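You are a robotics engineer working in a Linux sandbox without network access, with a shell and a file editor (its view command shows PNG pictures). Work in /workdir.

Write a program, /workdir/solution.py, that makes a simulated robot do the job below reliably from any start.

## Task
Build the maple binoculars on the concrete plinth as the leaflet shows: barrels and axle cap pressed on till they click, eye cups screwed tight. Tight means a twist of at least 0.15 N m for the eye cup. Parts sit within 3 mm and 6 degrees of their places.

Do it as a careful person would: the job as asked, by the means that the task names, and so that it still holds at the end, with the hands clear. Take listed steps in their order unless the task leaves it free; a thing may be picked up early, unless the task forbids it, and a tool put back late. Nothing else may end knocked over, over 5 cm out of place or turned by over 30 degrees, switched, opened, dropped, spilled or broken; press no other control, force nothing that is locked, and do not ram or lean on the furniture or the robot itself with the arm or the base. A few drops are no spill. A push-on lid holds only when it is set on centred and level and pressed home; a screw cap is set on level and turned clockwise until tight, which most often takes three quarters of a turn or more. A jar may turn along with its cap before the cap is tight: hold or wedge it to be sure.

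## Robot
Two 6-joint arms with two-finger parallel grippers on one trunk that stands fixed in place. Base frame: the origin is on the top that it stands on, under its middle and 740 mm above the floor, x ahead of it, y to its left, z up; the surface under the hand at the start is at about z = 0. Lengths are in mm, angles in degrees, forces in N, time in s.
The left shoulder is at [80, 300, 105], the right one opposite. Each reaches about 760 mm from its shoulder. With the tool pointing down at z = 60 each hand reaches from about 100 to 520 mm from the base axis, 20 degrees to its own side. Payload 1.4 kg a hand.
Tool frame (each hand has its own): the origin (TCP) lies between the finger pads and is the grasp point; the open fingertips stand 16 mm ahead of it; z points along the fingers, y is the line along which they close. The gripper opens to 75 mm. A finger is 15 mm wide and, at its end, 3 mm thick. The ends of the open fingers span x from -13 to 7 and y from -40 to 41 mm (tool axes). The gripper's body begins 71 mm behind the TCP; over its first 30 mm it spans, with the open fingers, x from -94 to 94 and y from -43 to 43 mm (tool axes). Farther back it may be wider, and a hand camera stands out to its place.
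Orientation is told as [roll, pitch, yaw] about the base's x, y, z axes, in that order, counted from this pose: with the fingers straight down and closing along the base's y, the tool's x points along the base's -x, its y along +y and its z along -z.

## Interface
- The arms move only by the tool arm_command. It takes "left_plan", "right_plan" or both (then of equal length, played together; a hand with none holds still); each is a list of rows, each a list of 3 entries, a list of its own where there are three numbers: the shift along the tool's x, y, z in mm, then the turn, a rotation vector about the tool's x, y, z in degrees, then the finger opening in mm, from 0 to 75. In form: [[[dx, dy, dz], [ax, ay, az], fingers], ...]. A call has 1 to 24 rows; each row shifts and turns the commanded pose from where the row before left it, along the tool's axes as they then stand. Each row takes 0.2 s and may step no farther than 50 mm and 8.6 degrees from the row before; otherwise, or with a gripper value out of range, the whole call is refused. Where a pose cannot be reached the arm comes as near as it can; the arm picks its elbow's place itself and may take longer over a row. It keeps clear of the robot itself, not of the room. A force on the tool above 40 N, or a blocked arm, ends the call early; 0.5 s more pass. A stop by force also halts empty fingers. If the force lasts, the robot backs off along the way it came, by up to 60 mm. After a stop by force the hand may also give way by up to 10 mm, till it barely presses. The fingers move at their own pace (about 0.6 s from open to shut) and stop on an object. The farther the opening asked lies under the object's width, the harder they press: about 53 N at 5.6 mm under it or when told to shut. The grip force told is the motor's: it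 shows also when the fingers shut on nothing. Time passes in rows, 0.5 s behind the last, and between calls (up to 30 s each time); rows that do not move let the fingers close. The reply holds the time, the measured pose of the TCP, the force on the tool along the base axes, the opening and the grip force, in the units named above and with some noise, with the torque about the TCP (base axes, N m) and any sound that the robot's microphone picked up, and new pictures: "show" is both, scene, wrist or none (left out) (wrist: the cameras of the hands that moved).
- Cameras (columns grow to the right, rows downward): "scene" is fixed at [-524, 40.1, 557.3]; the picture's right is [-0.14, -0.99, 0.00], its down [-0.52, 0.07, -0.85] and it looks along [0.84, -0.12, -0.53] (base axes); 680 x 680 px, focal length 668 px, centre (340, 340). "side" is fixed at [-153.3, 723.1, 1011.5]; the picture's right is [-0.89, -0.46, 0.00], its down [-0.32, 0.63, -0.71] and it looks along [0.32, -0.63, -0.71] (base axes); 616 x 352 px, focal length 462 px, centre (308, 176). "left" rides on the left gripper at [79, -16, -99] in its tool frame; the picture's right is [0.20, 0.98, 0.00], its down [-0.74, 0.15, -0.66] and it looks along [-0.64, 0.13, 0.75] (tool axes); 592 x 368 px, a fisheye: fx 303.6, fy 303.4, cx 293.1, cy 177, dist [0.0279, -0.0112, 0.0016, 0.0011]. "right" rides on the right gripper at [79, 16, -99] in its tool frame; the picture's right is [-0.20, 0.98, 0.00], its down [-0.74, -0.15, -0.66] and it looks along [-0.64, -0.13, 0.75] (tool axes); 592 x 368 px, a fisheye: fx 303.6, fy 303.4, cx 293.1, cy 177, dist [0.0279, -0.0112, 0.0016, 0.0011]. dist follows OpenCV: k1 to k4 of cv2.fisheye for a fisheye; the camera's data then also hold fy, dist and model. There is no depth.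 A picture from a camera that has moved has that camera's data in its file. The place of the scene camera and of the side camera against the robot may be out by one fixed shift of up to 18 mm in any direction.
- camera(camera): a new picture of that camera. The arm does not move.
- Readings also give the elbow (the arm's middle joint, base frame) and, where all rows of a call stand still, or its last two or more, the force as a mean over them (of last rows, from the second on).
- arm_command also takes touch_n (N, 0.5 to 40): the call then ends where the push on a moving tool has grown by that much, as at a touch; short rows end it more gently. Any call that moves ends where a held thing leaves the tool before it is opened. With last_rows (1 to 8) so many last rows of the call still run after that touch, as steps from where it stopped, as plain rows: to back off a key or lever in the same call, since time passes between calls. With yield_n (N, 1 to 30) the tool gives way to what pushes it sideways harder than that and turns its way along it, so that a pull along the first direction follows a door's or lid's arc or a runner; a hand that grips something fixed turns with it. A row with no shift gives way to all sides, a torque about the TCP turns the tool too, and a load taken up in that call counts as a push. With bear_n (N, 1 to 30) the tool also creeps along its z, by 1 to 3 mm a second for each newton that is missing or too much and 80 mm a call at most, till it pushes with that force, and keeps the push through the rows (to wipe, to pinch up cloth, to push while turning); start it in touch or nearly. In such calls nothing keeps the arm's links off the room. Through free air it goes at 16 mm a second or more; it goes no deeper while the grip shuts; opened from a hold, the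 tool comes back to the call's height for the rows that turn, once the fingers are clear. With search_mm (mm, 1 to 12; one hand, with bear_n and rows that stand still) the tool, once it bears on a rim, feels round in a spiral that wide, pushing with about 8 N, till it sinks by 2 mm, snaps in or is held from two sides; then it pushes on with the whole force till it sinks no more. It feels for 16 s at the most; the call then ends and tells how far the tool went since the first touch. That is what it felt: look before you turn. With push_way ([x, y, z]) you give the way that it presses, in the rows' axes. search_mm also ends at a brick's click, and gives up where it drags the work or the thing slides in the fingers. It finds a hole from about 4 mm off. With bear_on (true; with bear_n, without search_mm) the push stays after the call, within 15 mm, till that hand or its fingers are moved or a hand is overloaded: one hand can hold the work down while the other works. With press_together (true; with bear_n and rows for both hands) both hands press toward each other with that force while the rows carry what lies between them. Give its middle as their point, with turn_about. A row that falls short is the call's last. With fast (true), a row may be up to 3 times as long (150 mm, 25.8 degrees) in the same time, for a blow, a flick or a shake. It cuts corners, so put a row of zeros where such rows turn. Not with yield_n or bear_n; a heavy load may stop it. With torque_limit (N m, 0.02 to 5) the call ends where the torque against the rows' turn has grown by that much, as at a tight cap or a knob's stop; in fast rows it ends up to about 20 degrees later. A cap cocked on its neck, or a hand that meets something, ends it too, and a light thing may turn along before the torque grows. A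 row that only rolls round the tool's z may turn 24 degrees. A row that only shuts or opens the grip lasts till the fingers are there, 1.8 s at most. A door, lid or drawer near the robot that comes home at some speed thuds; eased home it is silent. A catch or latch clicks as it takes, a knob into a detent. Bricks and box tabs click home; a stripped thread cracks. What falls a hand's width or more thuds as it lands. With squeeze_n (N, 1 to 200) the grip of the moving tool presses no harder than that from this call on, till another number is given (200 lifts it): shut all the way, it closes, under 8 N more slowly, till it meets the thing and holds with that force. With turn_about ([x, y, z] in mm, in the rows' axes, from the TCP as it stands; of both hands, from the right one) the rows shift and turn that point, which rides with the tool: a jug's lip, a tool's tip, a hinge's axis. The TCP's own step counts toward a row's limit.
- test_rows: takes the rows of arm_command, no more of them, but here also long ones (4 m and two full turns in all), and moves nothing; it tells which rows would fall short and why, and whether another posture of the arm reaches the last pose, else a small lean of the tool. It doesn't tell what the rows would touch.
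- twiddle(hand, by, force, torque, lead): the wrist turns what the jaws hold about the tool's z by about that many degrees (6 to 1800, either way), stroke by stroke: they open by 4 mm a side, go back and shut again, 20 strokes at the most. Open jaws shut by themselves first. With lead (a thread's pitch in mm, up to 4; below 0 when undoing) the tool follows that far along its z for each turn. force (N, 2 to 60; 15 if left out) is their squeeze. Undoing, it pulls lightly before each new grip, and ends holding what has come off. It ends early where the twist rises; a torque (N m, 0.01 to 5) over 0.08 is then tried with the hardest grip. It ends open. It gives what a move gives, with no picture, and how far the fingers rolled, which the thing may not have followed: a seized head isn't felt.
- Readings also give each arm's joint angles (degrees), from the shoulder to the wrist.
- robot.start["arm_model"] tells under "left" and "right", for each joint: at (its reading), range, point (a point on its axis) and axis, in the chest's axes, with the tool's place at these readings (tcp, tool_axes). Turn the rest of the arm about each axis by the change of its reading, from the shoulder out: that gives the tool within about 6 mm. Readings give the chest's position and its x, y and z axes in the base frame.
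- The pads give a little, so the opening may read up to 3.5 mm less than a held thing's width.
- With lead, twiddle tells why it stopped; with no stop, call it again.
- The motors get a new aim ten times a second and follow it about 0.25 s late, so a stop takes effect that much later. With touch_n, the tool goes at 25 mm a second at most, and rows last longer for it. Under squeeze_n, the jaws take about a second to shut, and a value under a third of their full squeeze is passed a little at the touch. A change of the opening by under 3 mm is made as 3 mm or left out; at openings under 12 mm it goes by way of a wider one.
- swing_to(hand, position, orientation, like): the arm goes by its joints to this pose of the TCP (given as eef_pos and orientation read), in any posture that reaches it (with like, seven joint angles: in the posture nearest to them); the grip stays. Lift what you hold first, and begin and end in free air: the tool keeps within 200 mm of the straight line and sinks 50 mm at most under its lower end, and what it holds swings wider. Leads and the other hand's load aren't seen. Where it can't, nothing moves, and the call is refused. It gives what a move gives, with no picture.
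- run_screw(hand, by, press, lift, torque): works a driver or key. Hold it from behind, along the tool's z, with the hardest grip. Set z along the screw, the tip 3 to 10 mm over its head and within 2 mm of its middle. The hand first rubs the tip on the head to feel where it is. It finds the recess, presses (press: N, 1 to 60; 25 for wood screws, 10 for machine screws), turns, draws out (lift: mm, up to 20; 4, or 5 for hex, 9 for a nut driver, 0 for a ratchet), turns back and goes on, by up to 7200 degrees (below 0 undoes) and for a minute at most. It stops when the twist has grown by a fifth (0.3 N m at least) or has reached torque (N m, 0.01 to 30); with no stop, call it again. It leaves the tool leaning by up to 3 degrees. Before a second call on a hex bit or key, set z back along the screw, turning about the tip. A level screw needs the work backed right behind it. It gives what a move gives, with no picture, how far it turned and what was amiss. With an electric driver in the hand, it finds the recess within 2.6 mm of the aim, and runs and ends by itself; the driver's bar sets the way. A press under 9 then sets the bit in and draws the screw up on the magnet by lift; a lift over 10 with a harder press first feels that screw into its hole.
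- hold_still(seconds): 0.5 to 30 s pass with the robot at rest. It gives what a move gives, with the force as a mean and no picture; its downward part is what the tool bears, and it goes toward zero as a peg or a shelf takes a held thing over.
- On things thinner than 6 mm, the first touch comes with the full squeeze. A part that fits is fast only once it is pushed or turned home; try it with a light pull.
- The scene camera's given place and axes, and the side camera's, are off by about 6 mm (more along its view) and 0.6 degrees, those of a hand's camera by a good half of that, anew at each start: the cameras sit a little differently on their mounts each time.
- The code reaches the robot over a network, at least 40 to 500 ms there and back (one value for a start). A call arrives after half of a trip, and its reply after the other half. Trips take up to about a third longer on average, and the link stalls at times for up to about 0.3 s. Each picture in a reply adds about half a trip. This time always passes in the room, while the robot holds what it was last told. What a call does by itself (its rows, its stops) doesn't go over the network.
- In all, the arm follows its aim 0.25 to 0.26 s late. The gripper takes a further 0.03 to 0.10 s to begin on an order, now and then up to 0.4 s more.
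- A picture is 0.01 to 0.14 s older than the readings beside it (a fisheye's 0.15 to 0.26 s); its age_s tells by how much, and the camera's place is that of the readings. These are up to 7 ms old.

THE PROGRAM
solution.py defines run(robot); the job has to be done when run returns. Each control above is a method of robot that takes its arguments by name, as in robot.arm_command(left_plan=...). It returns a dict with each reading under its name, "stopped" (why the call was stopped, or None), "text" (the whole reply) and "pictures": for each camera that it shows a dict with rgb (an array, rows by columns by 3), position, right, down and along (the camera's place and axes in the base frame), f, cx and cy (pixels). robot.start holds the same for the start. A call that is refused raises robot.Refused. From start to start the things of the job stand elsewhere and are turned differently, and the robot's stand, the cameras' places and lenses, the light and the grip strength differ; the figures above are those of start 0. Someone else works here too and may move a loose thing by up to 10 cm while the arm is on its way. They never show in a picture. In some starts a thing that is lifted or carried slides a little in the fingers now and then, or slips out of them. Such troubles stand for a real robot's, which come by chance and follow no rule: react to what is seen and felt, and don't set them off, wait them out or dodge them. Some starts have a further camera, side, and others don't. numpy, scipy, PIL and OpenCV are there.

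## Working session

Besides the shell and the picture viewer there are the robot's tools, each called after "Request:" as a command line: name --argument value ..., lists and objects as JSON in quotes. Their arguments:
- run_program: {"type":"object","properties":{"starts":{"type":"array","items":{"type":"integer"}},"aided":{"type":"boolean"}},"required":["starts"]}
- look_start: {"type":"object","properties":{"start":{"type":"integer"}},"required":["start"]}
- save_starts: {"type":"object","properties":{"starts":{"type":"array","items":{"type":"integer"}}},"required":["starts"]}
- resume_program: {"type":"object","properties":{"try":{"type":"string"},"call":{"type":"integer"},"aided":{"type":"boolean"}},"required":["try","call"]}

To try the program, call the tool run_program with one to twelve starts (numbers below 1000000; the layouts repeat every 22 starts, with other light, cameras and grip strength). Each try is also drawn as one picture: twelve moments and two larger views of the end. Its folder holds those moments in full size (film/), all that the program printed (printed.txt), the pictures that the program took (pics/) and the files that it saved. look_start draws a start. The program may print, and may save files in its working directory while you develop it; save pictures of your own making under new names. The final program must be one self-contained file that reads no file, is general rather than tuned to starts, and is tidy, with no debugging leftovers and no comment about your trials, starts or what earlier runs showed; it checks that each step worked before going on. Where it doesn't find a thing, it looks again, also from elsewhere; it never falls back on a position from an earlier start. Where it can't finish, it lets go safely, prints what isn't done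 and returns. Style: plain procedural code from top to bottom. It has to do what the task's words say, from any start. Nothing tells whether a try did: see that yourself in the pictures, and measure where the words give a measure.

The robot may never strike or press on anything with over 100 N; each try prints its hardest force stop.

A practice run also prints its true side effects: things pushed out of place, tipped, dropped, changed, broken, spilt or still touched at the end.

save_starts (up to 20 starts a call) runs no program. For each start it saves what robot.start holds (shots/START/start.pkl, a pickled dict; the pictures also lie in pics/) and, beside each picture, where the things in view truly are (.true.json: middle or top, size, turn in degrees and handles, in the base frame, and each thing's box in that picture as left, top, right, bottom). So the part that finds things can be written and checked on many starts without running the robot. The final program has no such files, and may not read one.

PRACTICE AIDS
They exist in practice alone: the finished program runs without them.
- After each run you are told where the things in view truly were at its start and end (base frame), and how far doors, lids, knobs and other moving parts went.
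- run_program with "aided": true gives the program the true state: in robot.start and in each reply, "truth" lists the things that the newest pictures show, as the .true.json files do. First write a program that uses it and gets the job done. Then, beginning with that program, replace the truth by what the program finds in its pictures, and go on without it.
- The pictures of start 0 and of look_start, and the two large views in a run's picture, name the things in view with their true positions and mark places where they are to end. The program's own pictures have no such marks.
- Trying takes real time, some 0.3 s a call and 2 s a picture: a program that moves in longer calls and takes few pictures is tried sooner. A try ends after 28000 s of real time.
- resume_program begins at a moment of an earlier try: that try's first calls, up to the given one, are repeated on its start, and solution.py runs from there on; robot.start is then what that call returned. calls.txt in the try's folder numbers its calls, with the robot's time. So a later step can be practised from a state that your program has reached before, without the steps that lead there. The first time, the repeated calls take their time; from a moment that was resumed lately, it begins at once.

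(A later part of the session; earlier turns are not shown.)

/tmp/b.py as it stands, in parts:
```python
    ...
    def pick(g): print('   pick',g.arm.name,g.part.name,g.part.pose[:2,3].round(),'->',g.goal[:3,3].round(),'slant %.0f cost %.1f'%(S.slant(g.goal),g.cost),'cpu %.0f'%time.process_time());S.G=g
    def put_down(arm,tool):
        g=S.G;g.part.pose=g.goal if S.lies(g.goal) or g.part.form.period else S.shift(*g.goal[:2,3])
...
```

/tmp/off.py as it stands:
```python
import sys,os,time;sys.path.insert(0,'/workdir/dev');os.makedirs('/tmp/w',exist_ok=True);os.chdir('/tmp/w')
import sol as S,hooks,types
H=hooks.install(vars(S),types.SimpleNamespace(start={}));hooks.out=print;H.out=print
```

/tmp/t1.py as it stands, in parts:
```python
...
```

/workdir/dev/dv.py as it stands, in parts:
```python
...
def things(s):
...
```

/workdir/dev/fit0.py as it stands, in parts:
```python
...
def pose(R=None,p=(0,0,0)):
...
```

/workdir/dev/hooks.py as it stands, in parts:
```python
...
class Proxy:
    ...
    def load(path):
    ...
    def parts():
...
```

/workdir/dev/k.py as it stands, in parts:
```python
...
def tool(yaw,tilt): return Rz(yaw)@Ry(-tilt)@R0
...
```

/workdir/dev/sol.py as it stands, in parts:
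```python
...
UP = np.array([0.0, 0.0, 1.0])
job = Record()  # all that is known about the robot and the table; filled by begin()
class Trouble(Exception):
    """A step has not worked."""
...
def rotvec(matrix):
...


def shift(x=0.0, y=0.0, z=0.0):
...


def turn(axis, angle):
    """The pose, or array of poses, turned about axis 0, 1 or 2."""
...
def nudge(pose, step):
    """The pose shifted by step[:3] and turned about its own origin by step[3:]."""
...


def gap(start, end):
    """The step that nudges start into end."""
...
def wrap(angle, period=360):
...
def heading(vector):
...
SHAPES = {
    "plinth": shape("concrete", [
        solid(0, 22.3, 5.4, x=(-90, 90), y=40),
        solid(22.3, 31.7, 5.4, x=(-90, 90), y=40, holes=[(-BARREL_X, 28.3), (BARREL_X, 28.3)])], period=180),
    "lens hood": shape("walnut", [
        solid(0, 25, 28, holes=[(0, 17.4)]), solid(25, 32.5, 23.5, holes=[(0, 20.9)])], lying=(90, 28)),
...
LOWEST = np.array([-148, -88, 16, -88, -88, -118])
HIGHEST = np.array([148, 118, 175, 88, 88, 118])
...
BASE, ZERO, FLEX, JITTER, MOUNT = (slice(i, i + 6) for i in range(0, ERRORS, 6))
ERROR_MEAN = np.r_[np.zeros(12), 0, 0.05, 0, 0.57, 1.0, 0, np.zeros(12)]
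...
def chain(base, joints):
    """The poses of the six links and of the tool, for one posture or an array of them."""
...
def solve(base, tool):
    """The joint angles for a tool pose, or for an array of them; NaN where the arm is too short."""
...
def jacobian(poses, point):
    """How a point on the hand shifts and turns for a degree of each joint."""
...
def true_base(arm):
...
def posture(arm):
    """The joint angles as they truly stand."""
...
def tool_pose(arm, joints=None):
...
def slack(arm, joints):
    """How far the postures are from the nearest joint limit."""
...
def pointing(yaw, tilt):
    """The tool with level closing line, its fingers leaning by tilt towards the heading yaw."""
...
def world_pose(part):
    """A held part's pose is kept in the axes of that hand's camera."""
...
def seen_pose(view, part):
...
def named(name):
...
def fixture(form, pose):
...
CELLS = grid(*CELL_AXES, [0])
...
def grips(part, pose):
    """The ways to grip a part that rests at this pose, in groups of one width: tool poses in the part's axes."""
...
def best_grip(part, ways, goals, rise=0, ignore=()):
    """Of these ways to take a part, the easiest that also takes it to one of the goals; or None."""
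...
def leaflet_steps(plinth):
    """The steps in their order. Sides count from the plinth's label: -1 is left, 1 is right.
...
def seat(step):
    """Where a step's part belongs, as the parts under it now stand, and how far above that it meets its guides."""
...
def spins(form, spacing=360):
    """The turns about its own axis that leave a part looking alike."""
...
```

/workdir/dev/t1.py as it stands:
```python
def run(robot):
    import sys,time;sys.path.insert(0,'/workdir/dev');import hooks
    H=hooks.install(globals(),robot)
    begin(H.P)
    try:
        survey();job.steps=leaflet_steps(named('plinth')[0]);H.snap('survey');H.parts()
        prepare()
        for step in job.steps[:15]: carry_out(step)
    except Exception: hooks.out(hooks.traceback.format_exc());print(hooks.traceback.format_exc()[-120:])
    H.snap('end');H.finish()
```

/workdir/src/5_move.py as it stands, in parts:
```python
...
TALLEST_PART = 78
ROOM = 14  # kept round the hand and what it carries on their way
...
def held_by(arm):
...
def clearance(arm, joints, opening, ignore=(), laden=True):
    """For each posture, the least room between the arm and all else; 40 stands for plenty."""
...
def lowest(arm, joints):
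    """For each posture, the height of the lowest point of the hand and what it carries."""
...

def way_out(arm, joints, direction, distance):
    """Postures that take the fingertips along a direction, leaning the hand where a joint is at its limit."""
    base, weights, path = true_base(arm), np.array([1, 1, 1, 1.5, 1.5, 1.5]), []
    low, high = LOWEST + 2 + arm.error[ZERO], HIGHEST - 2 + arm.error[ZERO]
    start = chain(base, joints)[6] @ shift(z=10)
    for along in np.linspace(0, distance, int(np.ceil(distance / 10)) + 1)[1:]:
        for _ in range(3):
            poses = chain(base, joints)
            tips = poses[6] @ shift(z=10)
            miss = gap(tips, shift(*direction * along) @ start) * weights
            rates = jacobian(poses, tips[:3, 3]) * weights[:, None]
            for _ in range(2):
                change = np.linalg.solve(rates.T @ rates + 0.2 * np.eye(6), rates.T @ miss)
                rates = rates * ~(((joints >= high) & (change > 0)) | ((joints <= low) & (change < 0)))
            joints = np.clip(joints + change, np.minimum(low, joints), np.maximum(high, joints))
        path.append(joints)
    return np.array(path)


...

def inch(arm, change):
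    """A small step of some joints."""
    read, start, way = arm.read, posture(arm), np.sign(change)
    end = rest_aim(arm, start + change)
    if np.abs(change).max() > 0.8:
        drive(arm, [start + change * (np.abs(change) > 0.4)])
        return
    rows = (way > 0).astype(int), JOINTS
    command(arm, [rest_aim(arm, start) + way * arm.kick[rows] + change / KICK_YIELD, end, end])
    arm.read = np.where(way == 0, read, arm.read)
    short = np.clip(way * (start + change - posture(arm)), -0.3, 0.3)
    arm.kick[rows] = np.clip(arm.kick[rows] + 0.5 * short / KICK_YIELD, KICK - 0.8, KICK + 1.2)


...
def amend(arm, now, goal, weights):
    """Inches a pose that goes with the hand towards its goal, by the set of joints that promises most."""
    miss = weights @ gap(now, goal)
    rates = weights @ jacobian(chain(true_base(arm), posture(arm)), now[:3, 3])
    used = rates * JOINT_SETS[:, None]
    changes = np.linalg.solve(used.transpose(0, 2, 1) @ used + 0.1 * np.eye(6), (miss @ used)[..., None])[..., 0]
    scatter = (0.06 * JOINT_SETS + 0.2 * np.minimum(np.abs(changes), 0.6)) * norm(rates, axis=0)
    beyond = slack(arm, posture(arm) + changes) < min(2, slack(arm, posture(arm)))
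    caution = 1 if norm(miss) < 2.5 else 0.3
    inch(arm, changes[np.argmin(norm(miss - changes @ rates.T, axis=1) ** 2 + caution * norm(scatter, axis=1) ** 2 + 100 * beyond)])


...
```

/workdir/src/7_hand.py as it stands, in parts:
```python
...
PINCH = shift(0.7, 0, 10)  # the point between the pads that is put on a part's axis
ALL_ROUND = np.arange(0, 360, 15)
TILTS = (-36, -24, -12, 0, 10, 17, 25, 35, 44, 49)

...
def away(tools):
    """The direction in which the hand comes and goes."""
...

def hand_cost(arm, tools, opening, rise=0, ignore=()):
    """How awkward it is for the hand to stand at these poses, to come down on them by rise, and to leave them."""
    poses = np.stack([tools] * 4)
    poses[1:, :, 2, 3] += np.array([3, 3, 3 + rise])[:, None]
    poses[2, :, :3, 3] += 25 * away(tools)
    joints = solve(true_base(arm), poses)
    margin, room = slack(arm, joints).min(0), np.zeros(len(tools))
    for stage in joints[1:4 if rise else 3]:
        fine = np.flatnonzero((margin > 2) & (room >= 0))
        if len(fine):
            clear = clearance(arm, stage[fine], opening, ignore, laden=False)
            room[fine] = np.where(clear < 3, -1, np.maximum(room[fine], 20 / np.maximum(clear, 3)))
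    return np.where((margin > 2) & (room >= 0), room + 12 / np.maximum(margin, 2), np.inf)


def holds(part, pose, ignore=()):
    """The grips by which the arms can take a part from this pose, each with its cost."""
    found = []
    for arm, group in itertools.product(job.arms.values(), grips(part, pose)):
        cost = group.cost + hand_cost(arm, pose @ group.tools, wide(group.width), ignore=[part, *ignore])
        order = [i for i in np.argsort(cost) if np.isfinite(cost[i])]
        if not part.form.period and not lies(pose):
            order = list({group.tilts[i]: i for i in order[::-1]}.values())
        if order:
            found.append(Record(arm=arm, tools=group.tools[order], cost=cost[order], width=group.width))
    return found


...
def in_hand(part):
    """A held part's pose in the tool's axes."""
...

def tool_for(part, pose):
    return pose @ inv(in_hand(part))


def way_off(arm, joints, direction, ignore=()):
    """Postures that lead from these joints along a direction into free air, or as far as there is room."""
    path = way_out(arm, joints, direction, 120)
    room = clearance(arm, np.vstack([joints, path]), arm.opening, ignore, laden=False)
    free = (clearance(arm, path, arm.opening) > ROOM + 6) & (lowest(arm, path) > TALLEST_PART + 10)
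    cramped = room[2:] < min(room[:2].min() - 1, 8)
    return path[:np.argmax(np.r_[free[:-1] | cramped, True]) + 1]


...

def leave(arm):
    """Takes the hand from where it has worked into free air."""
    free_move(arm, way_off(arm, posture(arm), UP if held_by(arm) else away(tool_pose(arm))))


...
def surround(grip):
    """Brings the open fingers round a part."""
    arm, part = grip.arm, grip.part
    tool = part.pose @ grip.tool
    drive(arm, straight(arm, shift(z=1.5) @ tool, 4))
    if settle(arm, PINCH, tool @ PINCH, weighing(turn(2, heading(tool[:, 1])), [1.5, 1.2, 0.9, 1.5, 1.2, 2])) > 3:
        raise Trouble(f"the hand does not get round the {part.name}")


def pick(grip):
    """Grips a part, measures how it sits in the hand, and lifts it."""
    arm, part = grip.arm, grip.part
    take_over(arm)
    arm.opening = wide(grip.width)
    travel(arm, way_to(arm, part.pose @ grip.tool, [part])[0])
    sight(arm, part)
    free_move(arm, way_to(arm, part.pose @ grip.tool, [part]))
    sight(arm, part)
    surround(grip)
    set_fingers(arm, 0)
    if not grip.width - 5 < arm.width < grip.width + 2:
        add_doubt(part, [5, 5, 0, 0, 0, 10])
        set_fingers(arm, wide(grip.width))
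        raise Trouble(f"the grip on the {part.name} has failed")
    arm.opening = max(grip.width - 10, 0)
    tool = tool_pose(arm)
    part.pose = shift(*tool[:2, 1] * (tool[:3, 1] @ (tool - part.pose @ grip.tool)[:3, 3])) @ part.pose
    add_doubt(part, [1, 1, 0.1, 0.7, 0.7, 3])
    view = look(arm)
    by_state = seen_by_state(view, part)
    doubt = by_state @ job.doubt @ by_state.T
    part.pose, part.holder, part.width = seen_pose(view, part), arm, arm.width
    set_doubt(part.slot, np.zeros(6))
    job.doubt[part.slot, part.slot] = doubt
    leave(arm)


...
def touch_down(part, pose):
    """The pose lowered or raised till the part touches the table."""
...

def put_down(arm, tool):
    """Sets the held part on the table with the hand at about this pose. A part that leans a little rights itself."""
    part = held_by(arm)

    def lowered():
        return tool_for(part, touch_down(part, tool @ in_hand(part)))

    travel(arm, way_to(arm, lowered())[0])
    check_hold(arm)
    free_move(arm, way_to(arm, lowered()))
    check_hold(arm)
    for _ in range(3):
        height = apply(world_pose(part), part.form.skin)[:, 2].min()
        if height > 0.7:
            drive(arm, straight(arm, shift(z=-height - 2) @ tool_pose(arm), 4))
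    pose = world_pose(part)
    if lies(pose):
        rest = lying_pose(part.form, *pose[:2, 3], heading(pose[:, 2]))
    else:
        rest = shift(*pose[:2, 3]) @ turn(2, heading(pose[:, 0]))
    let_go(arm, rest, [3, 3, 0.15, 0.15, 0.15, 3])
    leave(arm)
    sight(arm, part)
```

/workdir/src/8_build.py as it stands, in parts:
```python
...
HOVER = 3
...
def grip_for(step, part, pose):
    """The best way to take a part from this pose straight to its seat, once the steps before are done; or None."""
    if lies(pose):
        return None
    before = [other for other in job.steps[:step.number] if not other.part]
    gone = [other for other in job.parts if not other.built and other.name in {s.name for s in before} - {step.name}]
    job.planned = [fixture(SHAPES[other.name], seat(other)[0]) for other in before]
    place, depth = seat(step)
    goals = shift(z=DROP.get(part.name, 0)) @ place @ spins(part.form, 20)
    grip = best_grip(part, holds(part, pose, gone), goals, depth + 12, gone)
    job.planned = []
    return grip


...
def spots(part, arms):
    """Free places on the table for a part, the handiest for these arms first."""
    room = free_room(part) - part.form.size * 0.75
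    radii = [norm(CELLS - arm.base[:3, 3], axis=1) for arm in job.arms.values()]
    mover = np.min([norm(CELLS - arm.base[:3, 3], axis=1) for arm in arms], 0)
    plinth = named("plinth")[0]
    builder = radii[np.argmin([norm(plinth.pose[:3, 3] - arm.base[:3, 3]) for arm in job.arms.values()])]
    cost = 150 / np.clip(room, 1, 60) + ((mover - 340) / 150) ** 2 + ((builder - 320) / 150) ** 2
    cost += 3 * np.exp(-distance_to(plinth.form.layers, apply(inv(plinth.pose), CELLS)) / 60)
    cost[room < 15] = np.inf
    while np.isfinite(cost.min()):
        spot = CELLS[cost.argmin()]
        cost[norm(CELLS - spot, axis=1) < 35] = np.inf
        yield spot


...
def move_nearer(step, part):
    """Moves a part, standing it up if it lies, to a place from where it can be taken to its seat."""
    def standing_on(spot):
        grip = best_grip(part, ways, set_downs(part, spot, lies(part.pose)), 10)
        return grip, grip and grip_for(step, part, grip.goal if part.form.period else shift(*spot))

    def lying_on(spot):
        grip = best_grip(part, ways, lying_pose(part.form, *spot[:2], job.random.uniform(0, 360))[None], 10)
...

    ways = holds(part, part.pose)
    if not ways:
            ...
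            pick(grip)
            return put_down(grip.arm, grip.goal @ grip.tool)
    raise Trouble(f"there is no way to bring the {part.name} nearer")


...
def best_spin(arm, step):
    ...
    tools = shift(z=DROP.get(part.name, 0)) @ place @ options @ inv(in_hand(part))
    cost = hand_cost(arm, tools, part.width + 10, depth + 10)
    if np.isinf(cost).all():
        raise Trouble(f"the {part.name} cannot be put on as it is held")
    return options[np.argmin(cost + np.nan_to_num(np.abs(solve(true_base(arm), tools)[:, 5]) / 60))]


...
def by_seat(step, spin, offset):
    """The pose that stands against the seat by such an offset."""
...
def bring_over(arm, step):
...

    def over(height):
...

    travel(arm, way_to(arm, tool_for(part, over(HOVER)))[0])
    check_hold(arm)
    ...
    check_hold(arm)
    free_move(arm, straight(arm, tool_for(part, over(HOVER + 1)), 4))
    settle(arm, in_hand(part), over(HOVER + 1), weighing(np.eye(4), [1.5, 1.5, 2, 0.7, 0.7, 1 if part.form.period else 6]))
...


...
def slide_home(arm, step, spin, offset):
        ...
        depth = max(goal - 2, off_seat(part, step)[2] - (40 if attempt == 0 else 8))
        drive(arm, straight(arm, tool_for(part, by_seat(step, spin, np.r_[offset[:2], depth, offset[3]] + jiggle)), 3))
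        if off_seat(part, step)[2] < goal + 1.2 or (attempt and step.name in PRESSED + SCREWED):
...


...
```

```bash
cd /workdir; cat > /tmp/feas.py <<'E'
exec(open('/tmp/off.py').read())
import numpy as np;from dv import things
H.load('021_start3/st/0040_survey');job=S.job;job.planned=[];job.leaflet=[];job.walls=np.array([[1.,0,-2000]])
z4=float(sys.argv[1]);names=sys.argv[2].split(',')
for a in job.arms.values(): a.error=S.ERROR_MEAN.copy();a.error[S.ZERO.start+3]=z4
pl=S.named('plinth')[0];allp=list(job.parts);job.parts[:]=[pl]
for s in range(22):
    t=[t for t in things(s) if 'plinth' in t['name']][0];pl.pose=S.shift(*t['centre'][:2])@S.turn(2,t['yaw']);job.steps=S.leaflet_steps(pl)
    line='%2d '%s+' '.join('r%3.0f a%3.0f'%(S.norm((pl.pose-a.base)[:2,3]),abs(S.wrap(t['yaw']-S.heading((pl.pose-a.base)[:2,3]),180))) for a in job.arms.values())+' |'
    for st in job.steps:
        if st.name.split()[0] not in names: continue
        part=[p for p in allp if p.name==st.name][0]
        job.planned=[S.fixture(S.SHAPES[o.name],S.seat(o)[0]) for o in job.steps[:st.number]]
        place,depth=S.seat(st);line+=' '+st.name[:4]
        for a in job.arms.values():
            ways=[S.Record(arm=a,tools=g.tools,cost=g.cost,width=g.width) for g in S.grips(part,np.eye(4))]
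            g=S.best_grip(part,ways,place@S.spins(part.form),depth+float(sys.argv[3]))
            line+=' %4.1f/%3.0f'%(g.cost,-np.arcsin(g.tool[2,0])/S.DEG) if g else '   --    '
    print(line)
E
python3 /tmp/feas.py 0 bridge,prism,yoke,focus,axle,eye 12
```

```text
 0 r283 a 79 r408 a 19 | brid 11.0/ 49   --     pris  9.9/ 49   --     pris   --       --     yoke   --       --     focu   --       --     axle  7.0/ 49   --     eye   6.1/ 49   --     eye    --       --    
 1 r327 a 62 r603 a 11 | brid   --       --     pris   --       --     pris   --       --     yoke   --       --     focu   --       --     axle   --       --     eye    --       --     eye    --       --    
 2 r203 a 52 r592 a 30 | brid  2.5/ 25   --     pris  6.0/ 44   --     pris  4.5/ 17   --     yoke  7.8/ 35   --     focu  4.7/ 25   --     axle  4.5/ 25   --     eye   3.2/ 25   --     eye   3.8/ 35   --    
 3 r313 a 76 r586 a  1 | brid   --       --     pris   --       --     pris   --       --     yoke   --       --     focu   --       --     axle   --       --     eye    --       --     eye    --       --    
 4 r326 a 59 r609 a 14 | brid   --       --     pris   --       --     pris   --       --     yoke   --       --     focu   --       --     axle   --       --     eye    --       --     eye    --       --    
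 5 r324 a 36 r562 a 63 | brid   --       --     pris   --       --     pris   --       --     yoke   --       --     focu   --       --     axle   --       --     eye    --       --     eye    --       --    
 6 r336 a 66 r567 a 13 | brid   --       --     pris   --       --     pris   --       --     yoke   --       --     focu   --       --     axle   --       --     eye    --       --     eye    --       --    
 7 r570 a 63 r352 a 14 | brid   --       --     pris   --       --     pris   --       --     yoke   --       --     focu   --       --     axle   --       --     eye    --       --     eye    --       --    
 8 r295 a 53 r572 a 46 | brid   --       --     pris   --       --     pris  9.6/ 49   --     yoke   --       --     focu   --       --     axle   --       --     eye    --       --     eye   5.7/ 49   --    
 9 r295 a 56 r487 a 27 | brid   --       --     pris   --       --     pris  9.7/ 49   --     yoke   --       --     focu   --       --     axle   --       --     eye    --       --     eye   5.9/ 49   --    
10 r270 a 68 r578 a 30 | brid  9.2/ 49   --     pris 10.8/ 49   --     pris  8.5/ 44   --     yoke   --       --     focu  8.7/ 49   --     axle  6.0/ 44   --     eye   7.3/ 49   --     eye   4.9/ 44   --    
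11 r314 a 58 r599 a 17 | brid   --       --     pris   --       --     pris   --       --     yoke   --       --     focu   --       --     axle   --       --     eye    --       --     eye    --       --    
12 r317 a 61 r599 a 14 | brid   --       --     pris   --       --     pris   --       --     yoke   --       --     focu   --       --     axle   --       --     eye    --       --     eye    --       --    
13 r270 a 68 r583 a 31 | brid  9.3/ 49   --     pris  8.5/ 44   --     pris 11.1/ 49   --     yoke   --       --     focu  8.7/ 49   --     axle  6.0/ 44   --     eye   4.9/ 44   --     eye   7.7/ 49   --    
14 r329 a 57 r595 a 18 | brid   --       --     pris   --       --     pris   --       --     yoke   --       --     focu   --       --     axle   --       --     eye    --       --     eye    --       --    
15 r275 a 86 r465 a 20 | brid  9.5/ 49   --     pris  9.4/ 49   --     pris 10.0/ 49   --     yoke   --       --     focu  7.9/ 44   --     axle  6.9/ 49   --     eye   5.9/ 49   --     eye   6.2/ 49   --    
16 r216 a 66 r480 a 48 | brid  6.0/ 25   --     pris  6.8/ 25   --     pris  7.3/ 25   --     yoke   --       --     focu  5.0/ 25   --     axle  4.3/ 25   --     eye   3.6/ 25   --     eye   3.6/ 35   --    
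17 r334 a 59 r631 a 11 | brid   --       --     pris   --       --     pris   --       --     yoke   --       --     focu   --       --     axle   --       --     eye    --       --     eye    --       --    
18 r286 a 18 r440 a 89 | brid 12.6/ 49   --     pris  3.5/ 35   --     pris   --       --     yoke  9.7/ 44   --     focu  9.6/ 49   --     axle  8.8/ 49   --     eye   4.6/ 44   --     eye    --       --    
19 r353 a 47 r686 a 14 | brid   --       --     pris   --       --     pris   --       --     yoke   --       --     focu   --       --     axle   --       --     eye    --       --     eye    --       --    
20 r317 a 61 r599 a 14 | brid   --       --     pris   --       --     pris   --       --     yoke   --       --     focu   --       --     axle   --       --     eye    --       --     eye    --       --    
21 r326 a 59 r601 a 15 | brid   --       --     pris   --       --     pris   --       --     yoke   --       --     focu   --       --     axle   --       --     eye    --       --     eye    --       --    
```

```bash
cd /workdir; sed -i 's/-2000/2000/' /tmp/feas.py; python3 /tmp/feas.py 0 bridge,prism,yoke,focus,axle,eye 12; python3 /tmp/feas.py -4 bridge,prism,yoke 7
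```

```text
 0 r283 a 79 r408 a 19 | brid  2.5/ 10  2.6/ 17 pris  4.8/  0  3.9/ 25 pris  3.2/ 17  3.0/ 17 yoke   --      4.0/ 25 focu  5.1/ 25  5.0/ 25 axle  4.1/ 25  5.2/ 25 eye   3.1/ 25  4.4/ 35 eye   3.0/ 25  3.9/ 25
 1 r327 a 62 r603 a 11 | brid  1.8/ 17   --     pris  3.1/ 17 11.2/ 49 pris  2.8/ 25   --     yoke  6.2/ 44   --     focu  4.5/ 25   --     axle  4.1/ 25   --     eye   2.8/ 25  7.5/ 49 eye   2.8/ 25   --    
 2 r203 a 52 r592 a 30 | brid  1.8/ 17   --     pris  2.2/ 17   --     pris  4.5/ 17   --     yoke  7.8/ 35   --     focu  4.7/ 25   --     axle  4.5/ 25   --     eye   3.2/ 25   --     eye   3.8/ 35   --    
 3 r313 a 76 r586 a  1 | brid  2.4/ 17   --     pris  2.9/ 17   --     pris  5.3/ 10  9.3/ 49 yoke   --       --     focu  4.9/ 25   --     axle  4.1/ 25   --     eye   2.9/ 25   --     eye   3.0/ 25  6.7/ 49
 4 r326 a 59 r609 a 14 | brid  1.7/ 17   --     pris  2.8/ 17   --     pris  2.8/ 25   --     yoke  5.1/ 35   --     focu  4.4/ 25   --     axle  4.1/ 25   --     eye   2.8/ 25 11.8/ 49 eye   2.8/ 25   --    
 5 r324 a 36 r562 a 63 | brid  1.4/ 17 10.0/ 49 pris  2.1/ 17  9.6/ 44 pris  2.1/ 17   --     yoke  3.0/ 25   --     focu  4.1/ 25   --     axle  4.1/ 25  8.4/ 44 eye   2.8/ 25  5.8/ 44 eye   2.8/ 25   --    
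 6 r336 a 66 r567 a 13 | brid  2.0/ 17  9.9/ 49 pris  3.5/ 17  5.8/ 44 pris  2.9/ 25 13.6/ 49 yoke  9.1/ 44 11.5/ 49 focu  4.5/ 25  7.2/ 44 axle  4.1/ 25  7.4/ 44 eye   2.8/ 25  5.6/ 44 eye   2.9/ 25   --    
 7 r570 a 63 r352 a 14 | brid  8.4/ 44  2.4/ 17 pris  9.0/ 44  3.0/ 17 pris  9.8/ 49  3.6/ 25 yoke   --      3.6/ 25 focu  8.9/ 49  4.8/ 25 axle  7.0/ 49  5.1/ 25 eye   5.6/ 49  3.8/ 25 eye   6.2/ 49  3.9/ 25
 8 r295 a 53 r572 a 46 | brid  1.6/ 17  8.7/ 49 pris  2.2/ 17  5.9/ 44 pris  2.6/ 17   --     yoke  4.2/ 35   --     focu  4.3/ 25   --     axle  4.1/ 25   --     eye   2.8/ 25  5.9/ 44 eye   2.8/ 25   --    
 9 r295 a 56 r487 a 27 | brid  1.6/ 17  3.6/ 35 pris  2.3/ 17  3.4/ 25 pris  2.7/ 17  9.7/ 35 yoke  4.5/ 35  4.8/ 35 focu  4.4/ 25  5.8/ 35 axle  4.1/ 25  5.8/ 35 eye   2.8/ 25  4.4/ 35 eye   2.8/ 25  5.6/ 44
10 r270 a 68 r578 a 30 | brid  1.9/ 17   --     pris  2.4/ 17  5.4/ 44 pris  3.9/ 10   --     yoke 14.2/ 44 13.2/ 49 focu  4.7/ 25   --     axle  4.1/ 25   --     eye   2.9/ 25  8.0/ 49 eye   3.0/ 25   --    
11 r314 a 58 r599 a 17 | brid  1.7/ 17   --     pris  2.8/ 17   --     pris  2.7/ 17   --     yoke  4.9/ 35   --     focu  4.4/ 25   --     axle  4.1/ 25   --     eye   2.8/ 25   --     eye   2.8/ 25   --    
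12 r317 a 61 r599 a 14 | brid  1.8/ 17   --     pris  2.9/ 17 13.7/ 49 pris  2.8/ 25   --     yoke  5.8/ 44   --     focu  4.4/ 25   --     axle  4.1/ 25   --     eye   2.8/ 25   --     eye   2.8/ 25   --    
13 r270 a 68 r583 a 31 | brid  1.9/ 17   --     pris  3.8/ 10   --     pris  2.8/ 17  5.7/ 44 yoke 14.0/ 44   --     focu  4.6/ 25   --     axle  4.1/ 25   --     eye   3.0/ 25   --     eye   2.9/ 25 10.3/ 49
14 r329 a 57 r595 a 18 | brid  1.7/ 17   --     pris  2.7/ 17 11.1/ 49 pris  2.7/ 25   --     yoke  4.5/ 35   --     focu  4.4/ 25   --     axle  4.1/ 25   --     eye   2.8/ 25  7.1/ 49 eye   2.8/ 25   --    
15 r275 a 86 r465 a 20 | brid  2.8/ 10  4.0/ 35 pris  4.3/ 10  3.3/ 25 pris  3.5/ 10  9.7/ 35 yoke   --      4.3/ 35 focu  6.0/ 25  5.6/ 35 axle  4.1/ 25  5.8/ 35 eye   3.2/ 25  4.4/ 35 eye   3.1/ 25  4.6/ 35
16 r216 a 66 r480 a 48 | brid  2.1/ 17  8.9/ 44 pris  5.8/ 10  5.4/ 35 pris  2.7/ 10  9.8/ 44 yoke   --     11.2/ 49 focu  5.0/ 25  7.7/ 49 axle  4.3/ 25  6.0/ 35 eye   3.6/ 25  4.4/ 35 eye   3.2/ 25  5.6/ 44
17 r334 a 59 r631 a 11 | brid  1.8/ 17   --     pris  2.8/ 17   --     pris  2.8/ 25   --     yoke  5.0/ 35   --     focu  4.4/ 25   --     axle  4.1/ 25   --     eye   2.8/ 25   --     eye   2.8/ 25   --    
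18 r286 a 18 r440 a 89 | brid  1.3/ 17  6.8/ 25 pris  2.0/ 17  7.7/ 25 pris  2.3/ 17  7.7/ 25 yoke  2.6/ 25   --     focu  3.8/ 25  8.0/ 25 axle  4.1/ 25  5.5/ 25 eye   2.9/ 25  4.6/ 35 eye   2.8/ 25  4.6/ 35
19 r353 a 47 r686 a 14 | brid  1.6/ 17   --     pris  2.3/ 17   --     pris  2.6/ 25   --     yoke  3.6/ 35   --     focu  4.2/ 25   --     axle  4.1/ 25   --     eye   2.8/ 25   --     eye   2.9/ 25   --    
20 r317 a 61 r599 a 14 | brid  1.8/ 17   --     pris  2.9/ 17 13.7/ 49 pris  2.8/ 25   --     yoke  5.8/ 44   --     focu  4.4/ 25   --     axle  4.1/ 25   --     eye   2.8/ 25   --     eye   2.8/ 25   --    
21 r326 a 59 r601 a 15 | brid  1.8/ 17   --     pris  2.8/ 17 11.8/ 49 pris  2.8/ 25   --     yoke  5.3/ 35   --     focu  4.4/ 25   --     axle  4.1/ 25   --     eye   2.8/ 25  8.1/ 49 eye   2.8/ 25   --    
 0 r283 a 79 r408 a 19 | brid  3.7/ 17  2.7/ 25 pris  6.7/ 25  4.0/ 25 pris  4.5/ 25  3.2/ 17 yoke   --      4.3/ 35
 1 r327 a 62 r603 a 11 | brid  2.2/ 17   --     pris  4.6/ 25 11.1/ 49 pris  3.1/ 25   --     yoke  7.9/ 49   --    
 2 r203 a 52 r592 a 30 | brid  2.2/ 17   --     pris  2.6/ 17   --     pris  7.4/ 25   --     yoke 10.8/ 35   --    
 3 r313 a 76 r586 a  1 | brid  3.3/ 17   --     pris  3.8/ 25   --     pris  6.6/ 25  9.4/ 49 yoke   --       --    
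 4 r326 a 59 r609 a 14 | brid  2.0/ 17   --     pris  3.8/ 25   --     pris  3.0/ 25   --     yoke  6.0/ 44   --    
 5 r324 a 36 r562 a 63 | brid  1.6/ 17 10.0/ 49 pris  2.4/ 25  9.6/ 44 pris  2.4/ 17   --     yoke  3.5/ 35   --    
 6 r336 a 66 r567 a 13 | brid  2.4/ 25  9.9/ 49 pris  6.7/ 25  5.8/ 44 pris  3.3/ 25 13.6/ 49 yoke 11.4/ 49 11.5/ 49
 7 r570 a 63 r352 a 14 | brid  8.3/ 44  2.5/ 17 pris  9.0/ 44  3.1/ 17 pris  9.8/ 49  3.6/ 25 yoke   --      3.8/ 25
 8 r295 a 53 r572 a 46 | brid  1.8/ 17  8.7/ 49 pris  2.5/ 25  6.1/ 44 pris  3.3/ 25   --     yoke  4.9/ 35   --    
 9 r295 a 56 r487 a 27 | brid  1.9/ 17  3.6/ 35 pris  2.6/ 25  3.6/ 25 pris  3.6/ 25  9.8/ 35 yoke  5.6/ 44  4.9/ 35
10 r270 a 68 r578 a 30 | brid  2.4/ 17   --     pris  3.0/ 25  5.4/ 44 pris  6.7/ 25   --     yoke   --     13.0/ 49
11 r314 a 58 r599 a 17 | brid  2.0/ 17   --     pris  3.8/ 25   --     pris  2.9/ 25   --     yoke  6.0/ 44   --    
12 r317 a 61 r599 a 14 | brid  2.1/ 17   --     pris  4.2/ 25 13.7/ 49 pris  3.0/ 25   --     yoke  7.0/ 44   --    
13 r270 a 68 r583 a 31 | brid  2.4/ 17   --     pris  6.7/ 25   --     pris  3.2/ 25  5.7/ 44 yoke   --       --    
14 r329 a 57 r595 a 18 | brid  2.0/ 17   --     pris  3.5/ 25 11.1/ 49 pris  2.9/ 25   --     yoke  5.5/ 44   --    
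15 r275 a 86 r465 a 20 | brid  5.1/ 10  4.0/ 35 pris  6.7/ 25  3.4/ 25 pris  6.7/ 25  9.8/ 35 yoke   --      4.4/ 35
16 r216 a 66 r480 a 48 | brid  2.8/ 17  8.9/ 44 pris  7.0/ 25  5.5/ 35 pris  3.3/ 25  9.9/ 44 yoke   --     11.3/ 49
17 r334 a 59 r631 a 11 | brid  2.1/ 17   --     pris  3.7/ 25   --     pris  3.0/ 25   --     yoke  5.8/ 44   --    
18 r286 a 18 r440 a 89 | brid  1.4/ 17  7.0/ 25 pris  2.3/ 17  7.9/ 25 pris  2.5/ 17  7.9/ 25 yoke  2.8/ 25   --    
19 r353 a 47 r686 a 14 | brid  1.8/ 17   --     pris  2.7/ 25   --     pris  2.8/ 25   --     yoke  3.8/ 35   --    
20 r317 a 61 r599 a 14 | brid  2.1/ 17   --     pris  4.2/ 25 13.7/ 49 pris  3.0/ 25   --     yoke  7.0/ 44   --    
21 r326 a 59 r601 a 15 | brid  2.1/ 17   --     pris  3.9/ 25 11.8/ 49 pris  3.0/ 25   --     yoke  6.2/ 44   --    
```

```bash
cd /workdir; cat > /tmp/f2.py <<'E'
exec(open('/tmp/off.py').read())
import numpy as np
tl=np.array([-45,-40,-36,-24,-12,0,17,35,44,49,55])
print(tl)
for r,a in((313,76),(270,68),(336,66),(216,66),(275,86),(330,90),(586,1),(578,30),(480,48)):
  for roll in(0,4):
    row=[]
    for t in tl:
        best=0
        for yaw in(a,a+180):
          for x in(-29,0,29):
            z=np.arange(100,300,2.)
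            T=S.shift(x)@S.pointing(yaw-a,t)@S.inv(S.PINCH);T[2,3]+=2+6*np.cos(t*S.DEG)+6.3*abs(np.sin(t*S.DEG))
            P=np.array([S.shift(r,0,zz)@S.turn(1,-roll)@S.turn(2,a)@T for zz in z]);q=S.solve(np.eye(4),P)
            ok=np.nan_to_num(np.minimum(q-S.LOWEST,S.HIGHEST-q).min(-1),nan=-9)>2
            if ok.any(): best=max(best,z[ok].max())
        row.append(best)
    print(r,a,roll,np.array(row).astype(int))
E
python3 /tmp/f2.py
```

```text
[-45 -40 -36 -24 -12   0  17  35  44  49  55]
313 76 0 [188 188 186 178 166 150 164 176 178 176 170]
313 76 4 [204 204 204 198 186 170 184 196 196 192 186]
270 68 0 [208 206 202 192 174 152 178 200 206 206 204]
270 68 4 [222 220 218 208 192 170 196 218 222 222 218]
336 66 0 [238 230 222 200 174 148 170 204 220 230 238]
336 66 4 [258 248 242 220 196 170 190 226 240 248 258]
216 66 0 [180 180 180 176 164 152 178 192 190 186 176]
216 66 4 [188 190 192 190 180 166 194 206 202 196 182]
275 86 0 [144 150 152 158 158 152 156 146 132 122 104]
275 86 4 [158 164 168 174 176 170 174 162 148 134 116]
330 90 0 [126 134 138 146 148 146 144 130 114 102   0]
330 90 4 [144 152 156 166 168 166 164 150 134 120   0]
586 1 0 [  0   0   0   0   0   0   0 148 214 248 286]
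586 1 4 [  0   0   0   0   0   0   0 182 244 276 298]
578 30 0 [  0   0   0   0   0   0   0 124 186 218 254]
578 30 4 [  0   0   0   0   0   0   0 160 216 246 282]
480 48 0 [  0   0   0   0   0   0 116 192 230 252 278]
480 48 4 [  0   0   0   0   0   0 146 220 256 276 298]
```

```bash
cd /workdir; python3 - <<'E'
import sys;sys.path.insert(0,'/workdir/dev');from ed import *
f='src/5_move.py'
cut(f,'def way_out','def inch','''def glide(arm, joints, point, goal, pace):
    """Postures, pace mm apart, that take a point of the hand (a pose in the tool's axes) straight to a goal.

    Where a joint is at its limit, the hand leans instead.
    """
    base, weights, path = true_base(arm), np.array([1, 1, 1, 0.7, 0.7, 0.7]), []
    low, high = LOWEST + 1.7 + arm.error[ZERO], HIGHEST - 1.7 + arm.error[ZERO]
    start = chain(base, joints)[6] @ point
    step = gap(start, goal)
    for share in np.linspace(0, 1, int(max(norm(step[:3]), 2 * norm(step[3:])) / pace) + 2)[1:]:
        for _ in range(4):
            poses = chain(base, joints)
            now = poses[6] @ point
            miss = gap(now, nudge(start, share * step)) * weights
            rates = jacobian(poses, now[:3, 3]) * weights[:, None]
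            for _ in range(2):
                change = np.linalg.solve(rates.T @ rates + 0.05 * np.eye(6), rates.T @ miss)
                rates = rates * ~(((joints >= high) & (change > 0)) | ((joints <= low) & (change < 0)))
            joints = np.clip(joints + np.clip(change, -5, 5), low, high)
        path.append(joints)
    return np.array(path)


''')
sub(f,'beyond = slack(arm, posture(arm) + changes) < min(2, slack(arm, posture(arm)))','beyond = slack(arm, posture(arm) + changes) < min(1.7, slack(arm, posture(arm)) - 0.01)')
f='src/7_hand.py'
sub(f,'TILTS = (-36, ','TILTS = (-42, -36, -30, ')
cut(f,'def hand_cost','def holds','''def hand_cost(arm, tools, opening, rise=0, ignore=()):
    """How awkward it is for the hand to stand at these poses, to leave them, and to come down on them by rise.

    At the top of the rise it may lean by a few degrees.
    """
    poses = np.stack([tools] * 4)
    poses[1:, :, 2, 3] += np.array([3, 3, 3 + rise])[:, None]
    poses[2, :, :3, 3] += 20 * away(tools)
    joints = solve(true_base(arm), poses)
    margins, room = slack(arm, joints), np.zeros(len(tools))
    margin = (margins + np.array([0, 0, 4, 4])[:, None]).min(0)
    for stage in joints[1:4 if rise else 3]:
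        fine = np.flatnonzero((margin > 2) & (room >= 0))
        if len(fine):
            clear = clearance(arm, stage[fine], opening, ignore, laden=False)
            room[fine] = np.where(clear < 3, -1, np.maximum(room[fine], 20 / np.maximum(clear, 3)))
    return np.where((margin > 2) & (room >= 0), room + 25 / np.maximum(margin, 2), np.inf)


''')
cut(f,'def way_off','def leave','''def lead_point(arm):
    """The point of the hand that matters: the held part's origin, or the pinch of the fingers."""
    return in_hand(held_by(arm)) if held_by(arm) else PINCH


def straight(arm, goal, pace=4):
    """The postures that take the hand's lead point straight to a pose."""
    return glide(arm, posture(arm), lead_point(arm), goal, pace)


def way_off(arm, joints, ignore=()):
    """Postures that lead from these joints into free air, or as far as there is room."""
    tool = tool_pose(arm, joints)
    direction = UP if held_by(arm) else away(tool)
    path = glide(arm, joints, lead_point(arm), shift(*120 * direction) @ tool @ lead_point(arm), 10.1)
    room = clearance(arm, np.vstack([joints, path]), arm.opening, ignore, laden=False)
    free = (clearance(arm, path, arm.opening) > ROOM + 6) & (lowest(arm, path) > TALLEST_PART + 10)
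    cramped = room[2:] < min(room[:2].min() - 1, 8)
    return path[:np.argmax(np.r_[free[:-1] | cramped, True]) + 1]


def way_to(arm, goal, ignore=()):
    """Postures that take the hand's lead point from free air to just short of a pose."""
    joints = solve(true_base(arm), goal @ inv(lead_point(arm)))
    if slack(arm, joints) < -8:
        raise Trouble(f"the {arm.name} arm does not reach")
    return way_off(arm, glide(arm, joints, lead_point(arm), goal, 10)[-1], ignore)[::-1]


''')
sub(f,'way_off(arm, posture(arm), UP if held_by(arm) else away(tool_pose(arm)))','way_off(arm, posture(arm))')
sub(f,'straight(arm, shift(z=1.5) @ tool, 4)','straight(arm, shift(z=1.5) @ tool @ PINCH)')
sub(f,'way_to(arm, part.pose @ grip.tool, [part])','way_to(arm, part.pose @ grip.tool @ PINCH, [part])',0)
sub(f,'return tool_for(part, touch_down(part, tool @ in_hand(part)))','return touch_down(part, tool @ in_hand(part))')
sub(f,'straight(arm, shift(z=-height - 2) @ tool_pose(arm), 4)','straight(arm, shift(z=-height - 2) @ world_pose(part))')
sub(f,'''def tool_for(part, pose):
    return pose @ inv(in_hand(part))


''','')
f='src/8_build.py'
sub(f,'tool_for(part, over(HOVER))','over(HOVER)',0)
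sub(f,'straight(arm, tool_for(part, over(HOVER + 1)), 4)','straight(arm, over(HOVER + 1))')
sub(f,'straight(arm, tool_for(part, by_seat(step, spin, np.r_[offset[:2], depth, offset[3]] + jiggle)), 3)','straight(arm, by_seat(step, spin, np.r_[offset[:2], depth, offset[3]] + jiggle), 3)')
sub(f,'depth + 12, gone','depth + 2, gone')
sub(f,'part.width + 10, depth + 10)','part.width + 10, depth + 2)')
sub(f,'''    if np.isinf(cost).all():
        raise Trouble(f"the {part.name} cannot be put on as it is held")
    return options[np.argmin(cost + np.nan_to_num(np.abs(solve(true_base(arm), tools)[:, 5]) / 60))]''','''    planned = np.array([norm(rotvec(tool @ inv(part.planned))) for tool in tools])
    return options[np.argmin(np.minimum(cost, 50) + planned / 30)]''')
sub('src/7_hand.py','    part.pose, part.holder, part.width = seen_pose(view, part), arm, arm.width\n','    part.pose, part.holder, part.width, part.planned = seen_pose(view, part), arm, arm.width, grip.goal @ grip.tool\n')
sub('src/8_build.py','put_down(grip.arm, grip.goal @ grip.tool)','put_down(grip.arm)')
sub('src/7_hand.py','def put_down(arm, tool):\n    """Sets the held part on the table with the hand at about this pose.','def put_down(arm):\n    """Sets the held part on the table as planned.')
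sub('src/7_hand.py','touch_down(part, tool @ in_hand(part))','touch_down(part, part.planned @ in_hand(part))')
sub('src/8_build.py','    cost[room < 15] = np.inf','    cost[(room < 15) | (CELLS[:, 0] < 20)] = np.inf')
E
./build.py dev/t1.py;  python3 /tmp/feas.py -3 prism,yoke,focus 2; sed -i 's/put_down(arm,tool)/put_down(arm)/' /tmp/b.py; python3 /tmp/b.py
```

```text
2015 lines
 0 r283 a 79 r408 a 19 | pris  5.8/  0  4.4/ 25 pris  4.2/ 17  3.6/ 25 yoke   --      4.6/ 35 focu  5.8/ 25  5.6/ 25
 1 r327 a 62 r603 a 11 | pris  4.1/ 17 11.4/ 49 pris  3.5/ 25   --     yoke  6.9/ 44   --     focu  5.0/ 25   --    
 2 r203 a 52 r592 a 30 | pris  2.9/ 17   --     pris  5.6/ 17   --     yoke  8.3/ 35   --     focu  5.4/ 25   --    
 3 r313 a 76 r586 a  1 | pris  3.8/ 25   --     pris  6.1/ 10  9.5/ 49 yoke 24.5/-42   --     focu  5.5/ 25   --    
 4 r326 a 59 r609 a 14 | pris  3.8/ 17   --     pris  3.4/ 25   --     yoke  5.7/ 35   --     focu  5.0/ 25   --    
 5 r324 a 36 r562 a 63 | pris  2.7/ 25  9.8/ 44 pris  2.8/ 17   --     yoke  3.7/ 25   --     focu  4.6/ 25   --    
 6 r336 a 66 r567 a 13 | pris  4.6/ 17  6.1/ 44 pris  3.7/ 25 13.9/ 49 yoke  8.9/ 44 11.7/ 49 focu  5.1/ 25  7.4/ 44
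 7 r570 a 63 r352 a 14 | pris  9.3/ 44  3.5/ 17 pris 10.1/ 49  4.0/ 25 yoke   --      4.1/ 25 focu  9.2/ 49  5.3/ 25
 8 r295 a 53 r572 a 46 | pris  2.9/ 25  6.4/ 44 pris  3.4/ 17   --     yoke  4.9/ 35   --     focu  4.9/ 25   --    
 9 r295 a 56 r487 a 27 | pris  3.0/ 25  3.9/ 25 pris  3.6/ 17 10.2/ 35 yoke  5.2/ 35  5.2/ 35 focu  4.9/ 25  6.2/ 35
10 r270 a 68 r578 a 30 | pris  3.3/ 17  5.7/ 44 pris  4.9/ 10   --     yoke 13.3/ 35 13.3/ 49 focu  5.3/ 25   --    
11 r314 a 58 r599 a 17 | pris  3.7/ 17 13.1/ 49 pris  3.3/ 25   --     yoke  5.6/ 35   --     focu  4.9/ 25   --    
12 r317 a 61 r599 a 14 | pris  3.9/ 17 13.9/ 49 pris  3.4/ 25   --     yoke  6.2/ 35   --     focu  5.0/ 25   --    
13 r270 a 68 r583 a 31 | pris  4.9/ 10   --     pris  3.6/ 25  6.0/ 44 yoke 13.2/ 35   --     focu  5.3/ 25   --    
14 r329 a 57 r595 a 18 | pris  3.6/ 17 11.3/ 49 pris  3.3/ 25   --     yoke  5.2/ 35   --     focu  4.9/ 25   --    
15 r275 a 86 r465 a 20 | pris  5.4/ 10  3.7/ 25 pris  4.6/ 10 10.1/ 35 yoke   --      4.8/ 35 focu  6.6/ 25  6.0/ 35
16 r216 a 66 r480 a 48 | pris  6.5/ 10  5.9/ 35 pris  3.6/ 17 10.1/ 44 yoke 16.1/ 35 11.6/ 49 focu  5.7/ 25  8.0/ 49
17 r334 a 59 r631 a 11 | pris  3.7/ 17   --     pris  3.4/ 25   --     yoke  5.6/ 35   --     focu  4.9/ 25   --    
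18 r286 a 18 r440 a 89 | pris  2.7/ 17  8.3/ 25 pris  2.9/ 25  8.3/ 25 yoke  3.2/ 25   --     focu  4.4/ 25  8.6/ 25
19 r353 a 47 r686 a 14 | pris  3.1/ 25   --     pris  3.2/ 25   --     yoke  4.2/ 35   --     focu  4.8/ 25   --    
20 r317 a 61 r599 a 14 | pris  3.9/ 17 13.9/ 49 pris  3.4/ 25   --     yoke  6.2/ 35   --     focu  5.0/ 25   --    
21 r326 a 59 r601 a 15 | pris  3.8/ 17 12.0/ 49 pris  3.4/ 25   --     yoke  5.8/ 35   --     focu  5.0/ 25   --    
[40] move_nearer barrel
   pick right barrel [385. 156.] -> [ 300. -488.    7.] slant 14 cost 8.6 cpu 1
[40] move_nearer -> [ 300. -488.    0.] slant 0.0
[40] move_nearer barrel
   pick right barrel [ 547. -516.] -> [ 364. -592.    7.] slant 14 cost 6.8 cpu 2
[40] move_nearer -> [ 364. -592.    0.] slant 0.0
[40] move_nearer yoke
   pick right yoke [ 623. -354.] -> [ 236. -400.    0.] slant 0 cost 29.3 cpu 2
[40] move_nearer -> [ 236. -400.    0.] slant 0.0
done cpu 2
[49] move_nearer barrel
   pick right barrel [ 416. -315.] -> [ 164. -616.    7.] slant 14 cost 7.2 cpu 3
[49] move_nearer -> [ 164. -616.    0.] slant 0.0
[49] move_nearer barrel
   pick left barrel [331. 362.] -> [180.  80.   7.] slant 14 cost 10.9 cpu 4
[49] move_nearer -> [180.  80.   0.] slant 0.0
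done cpu 5
```

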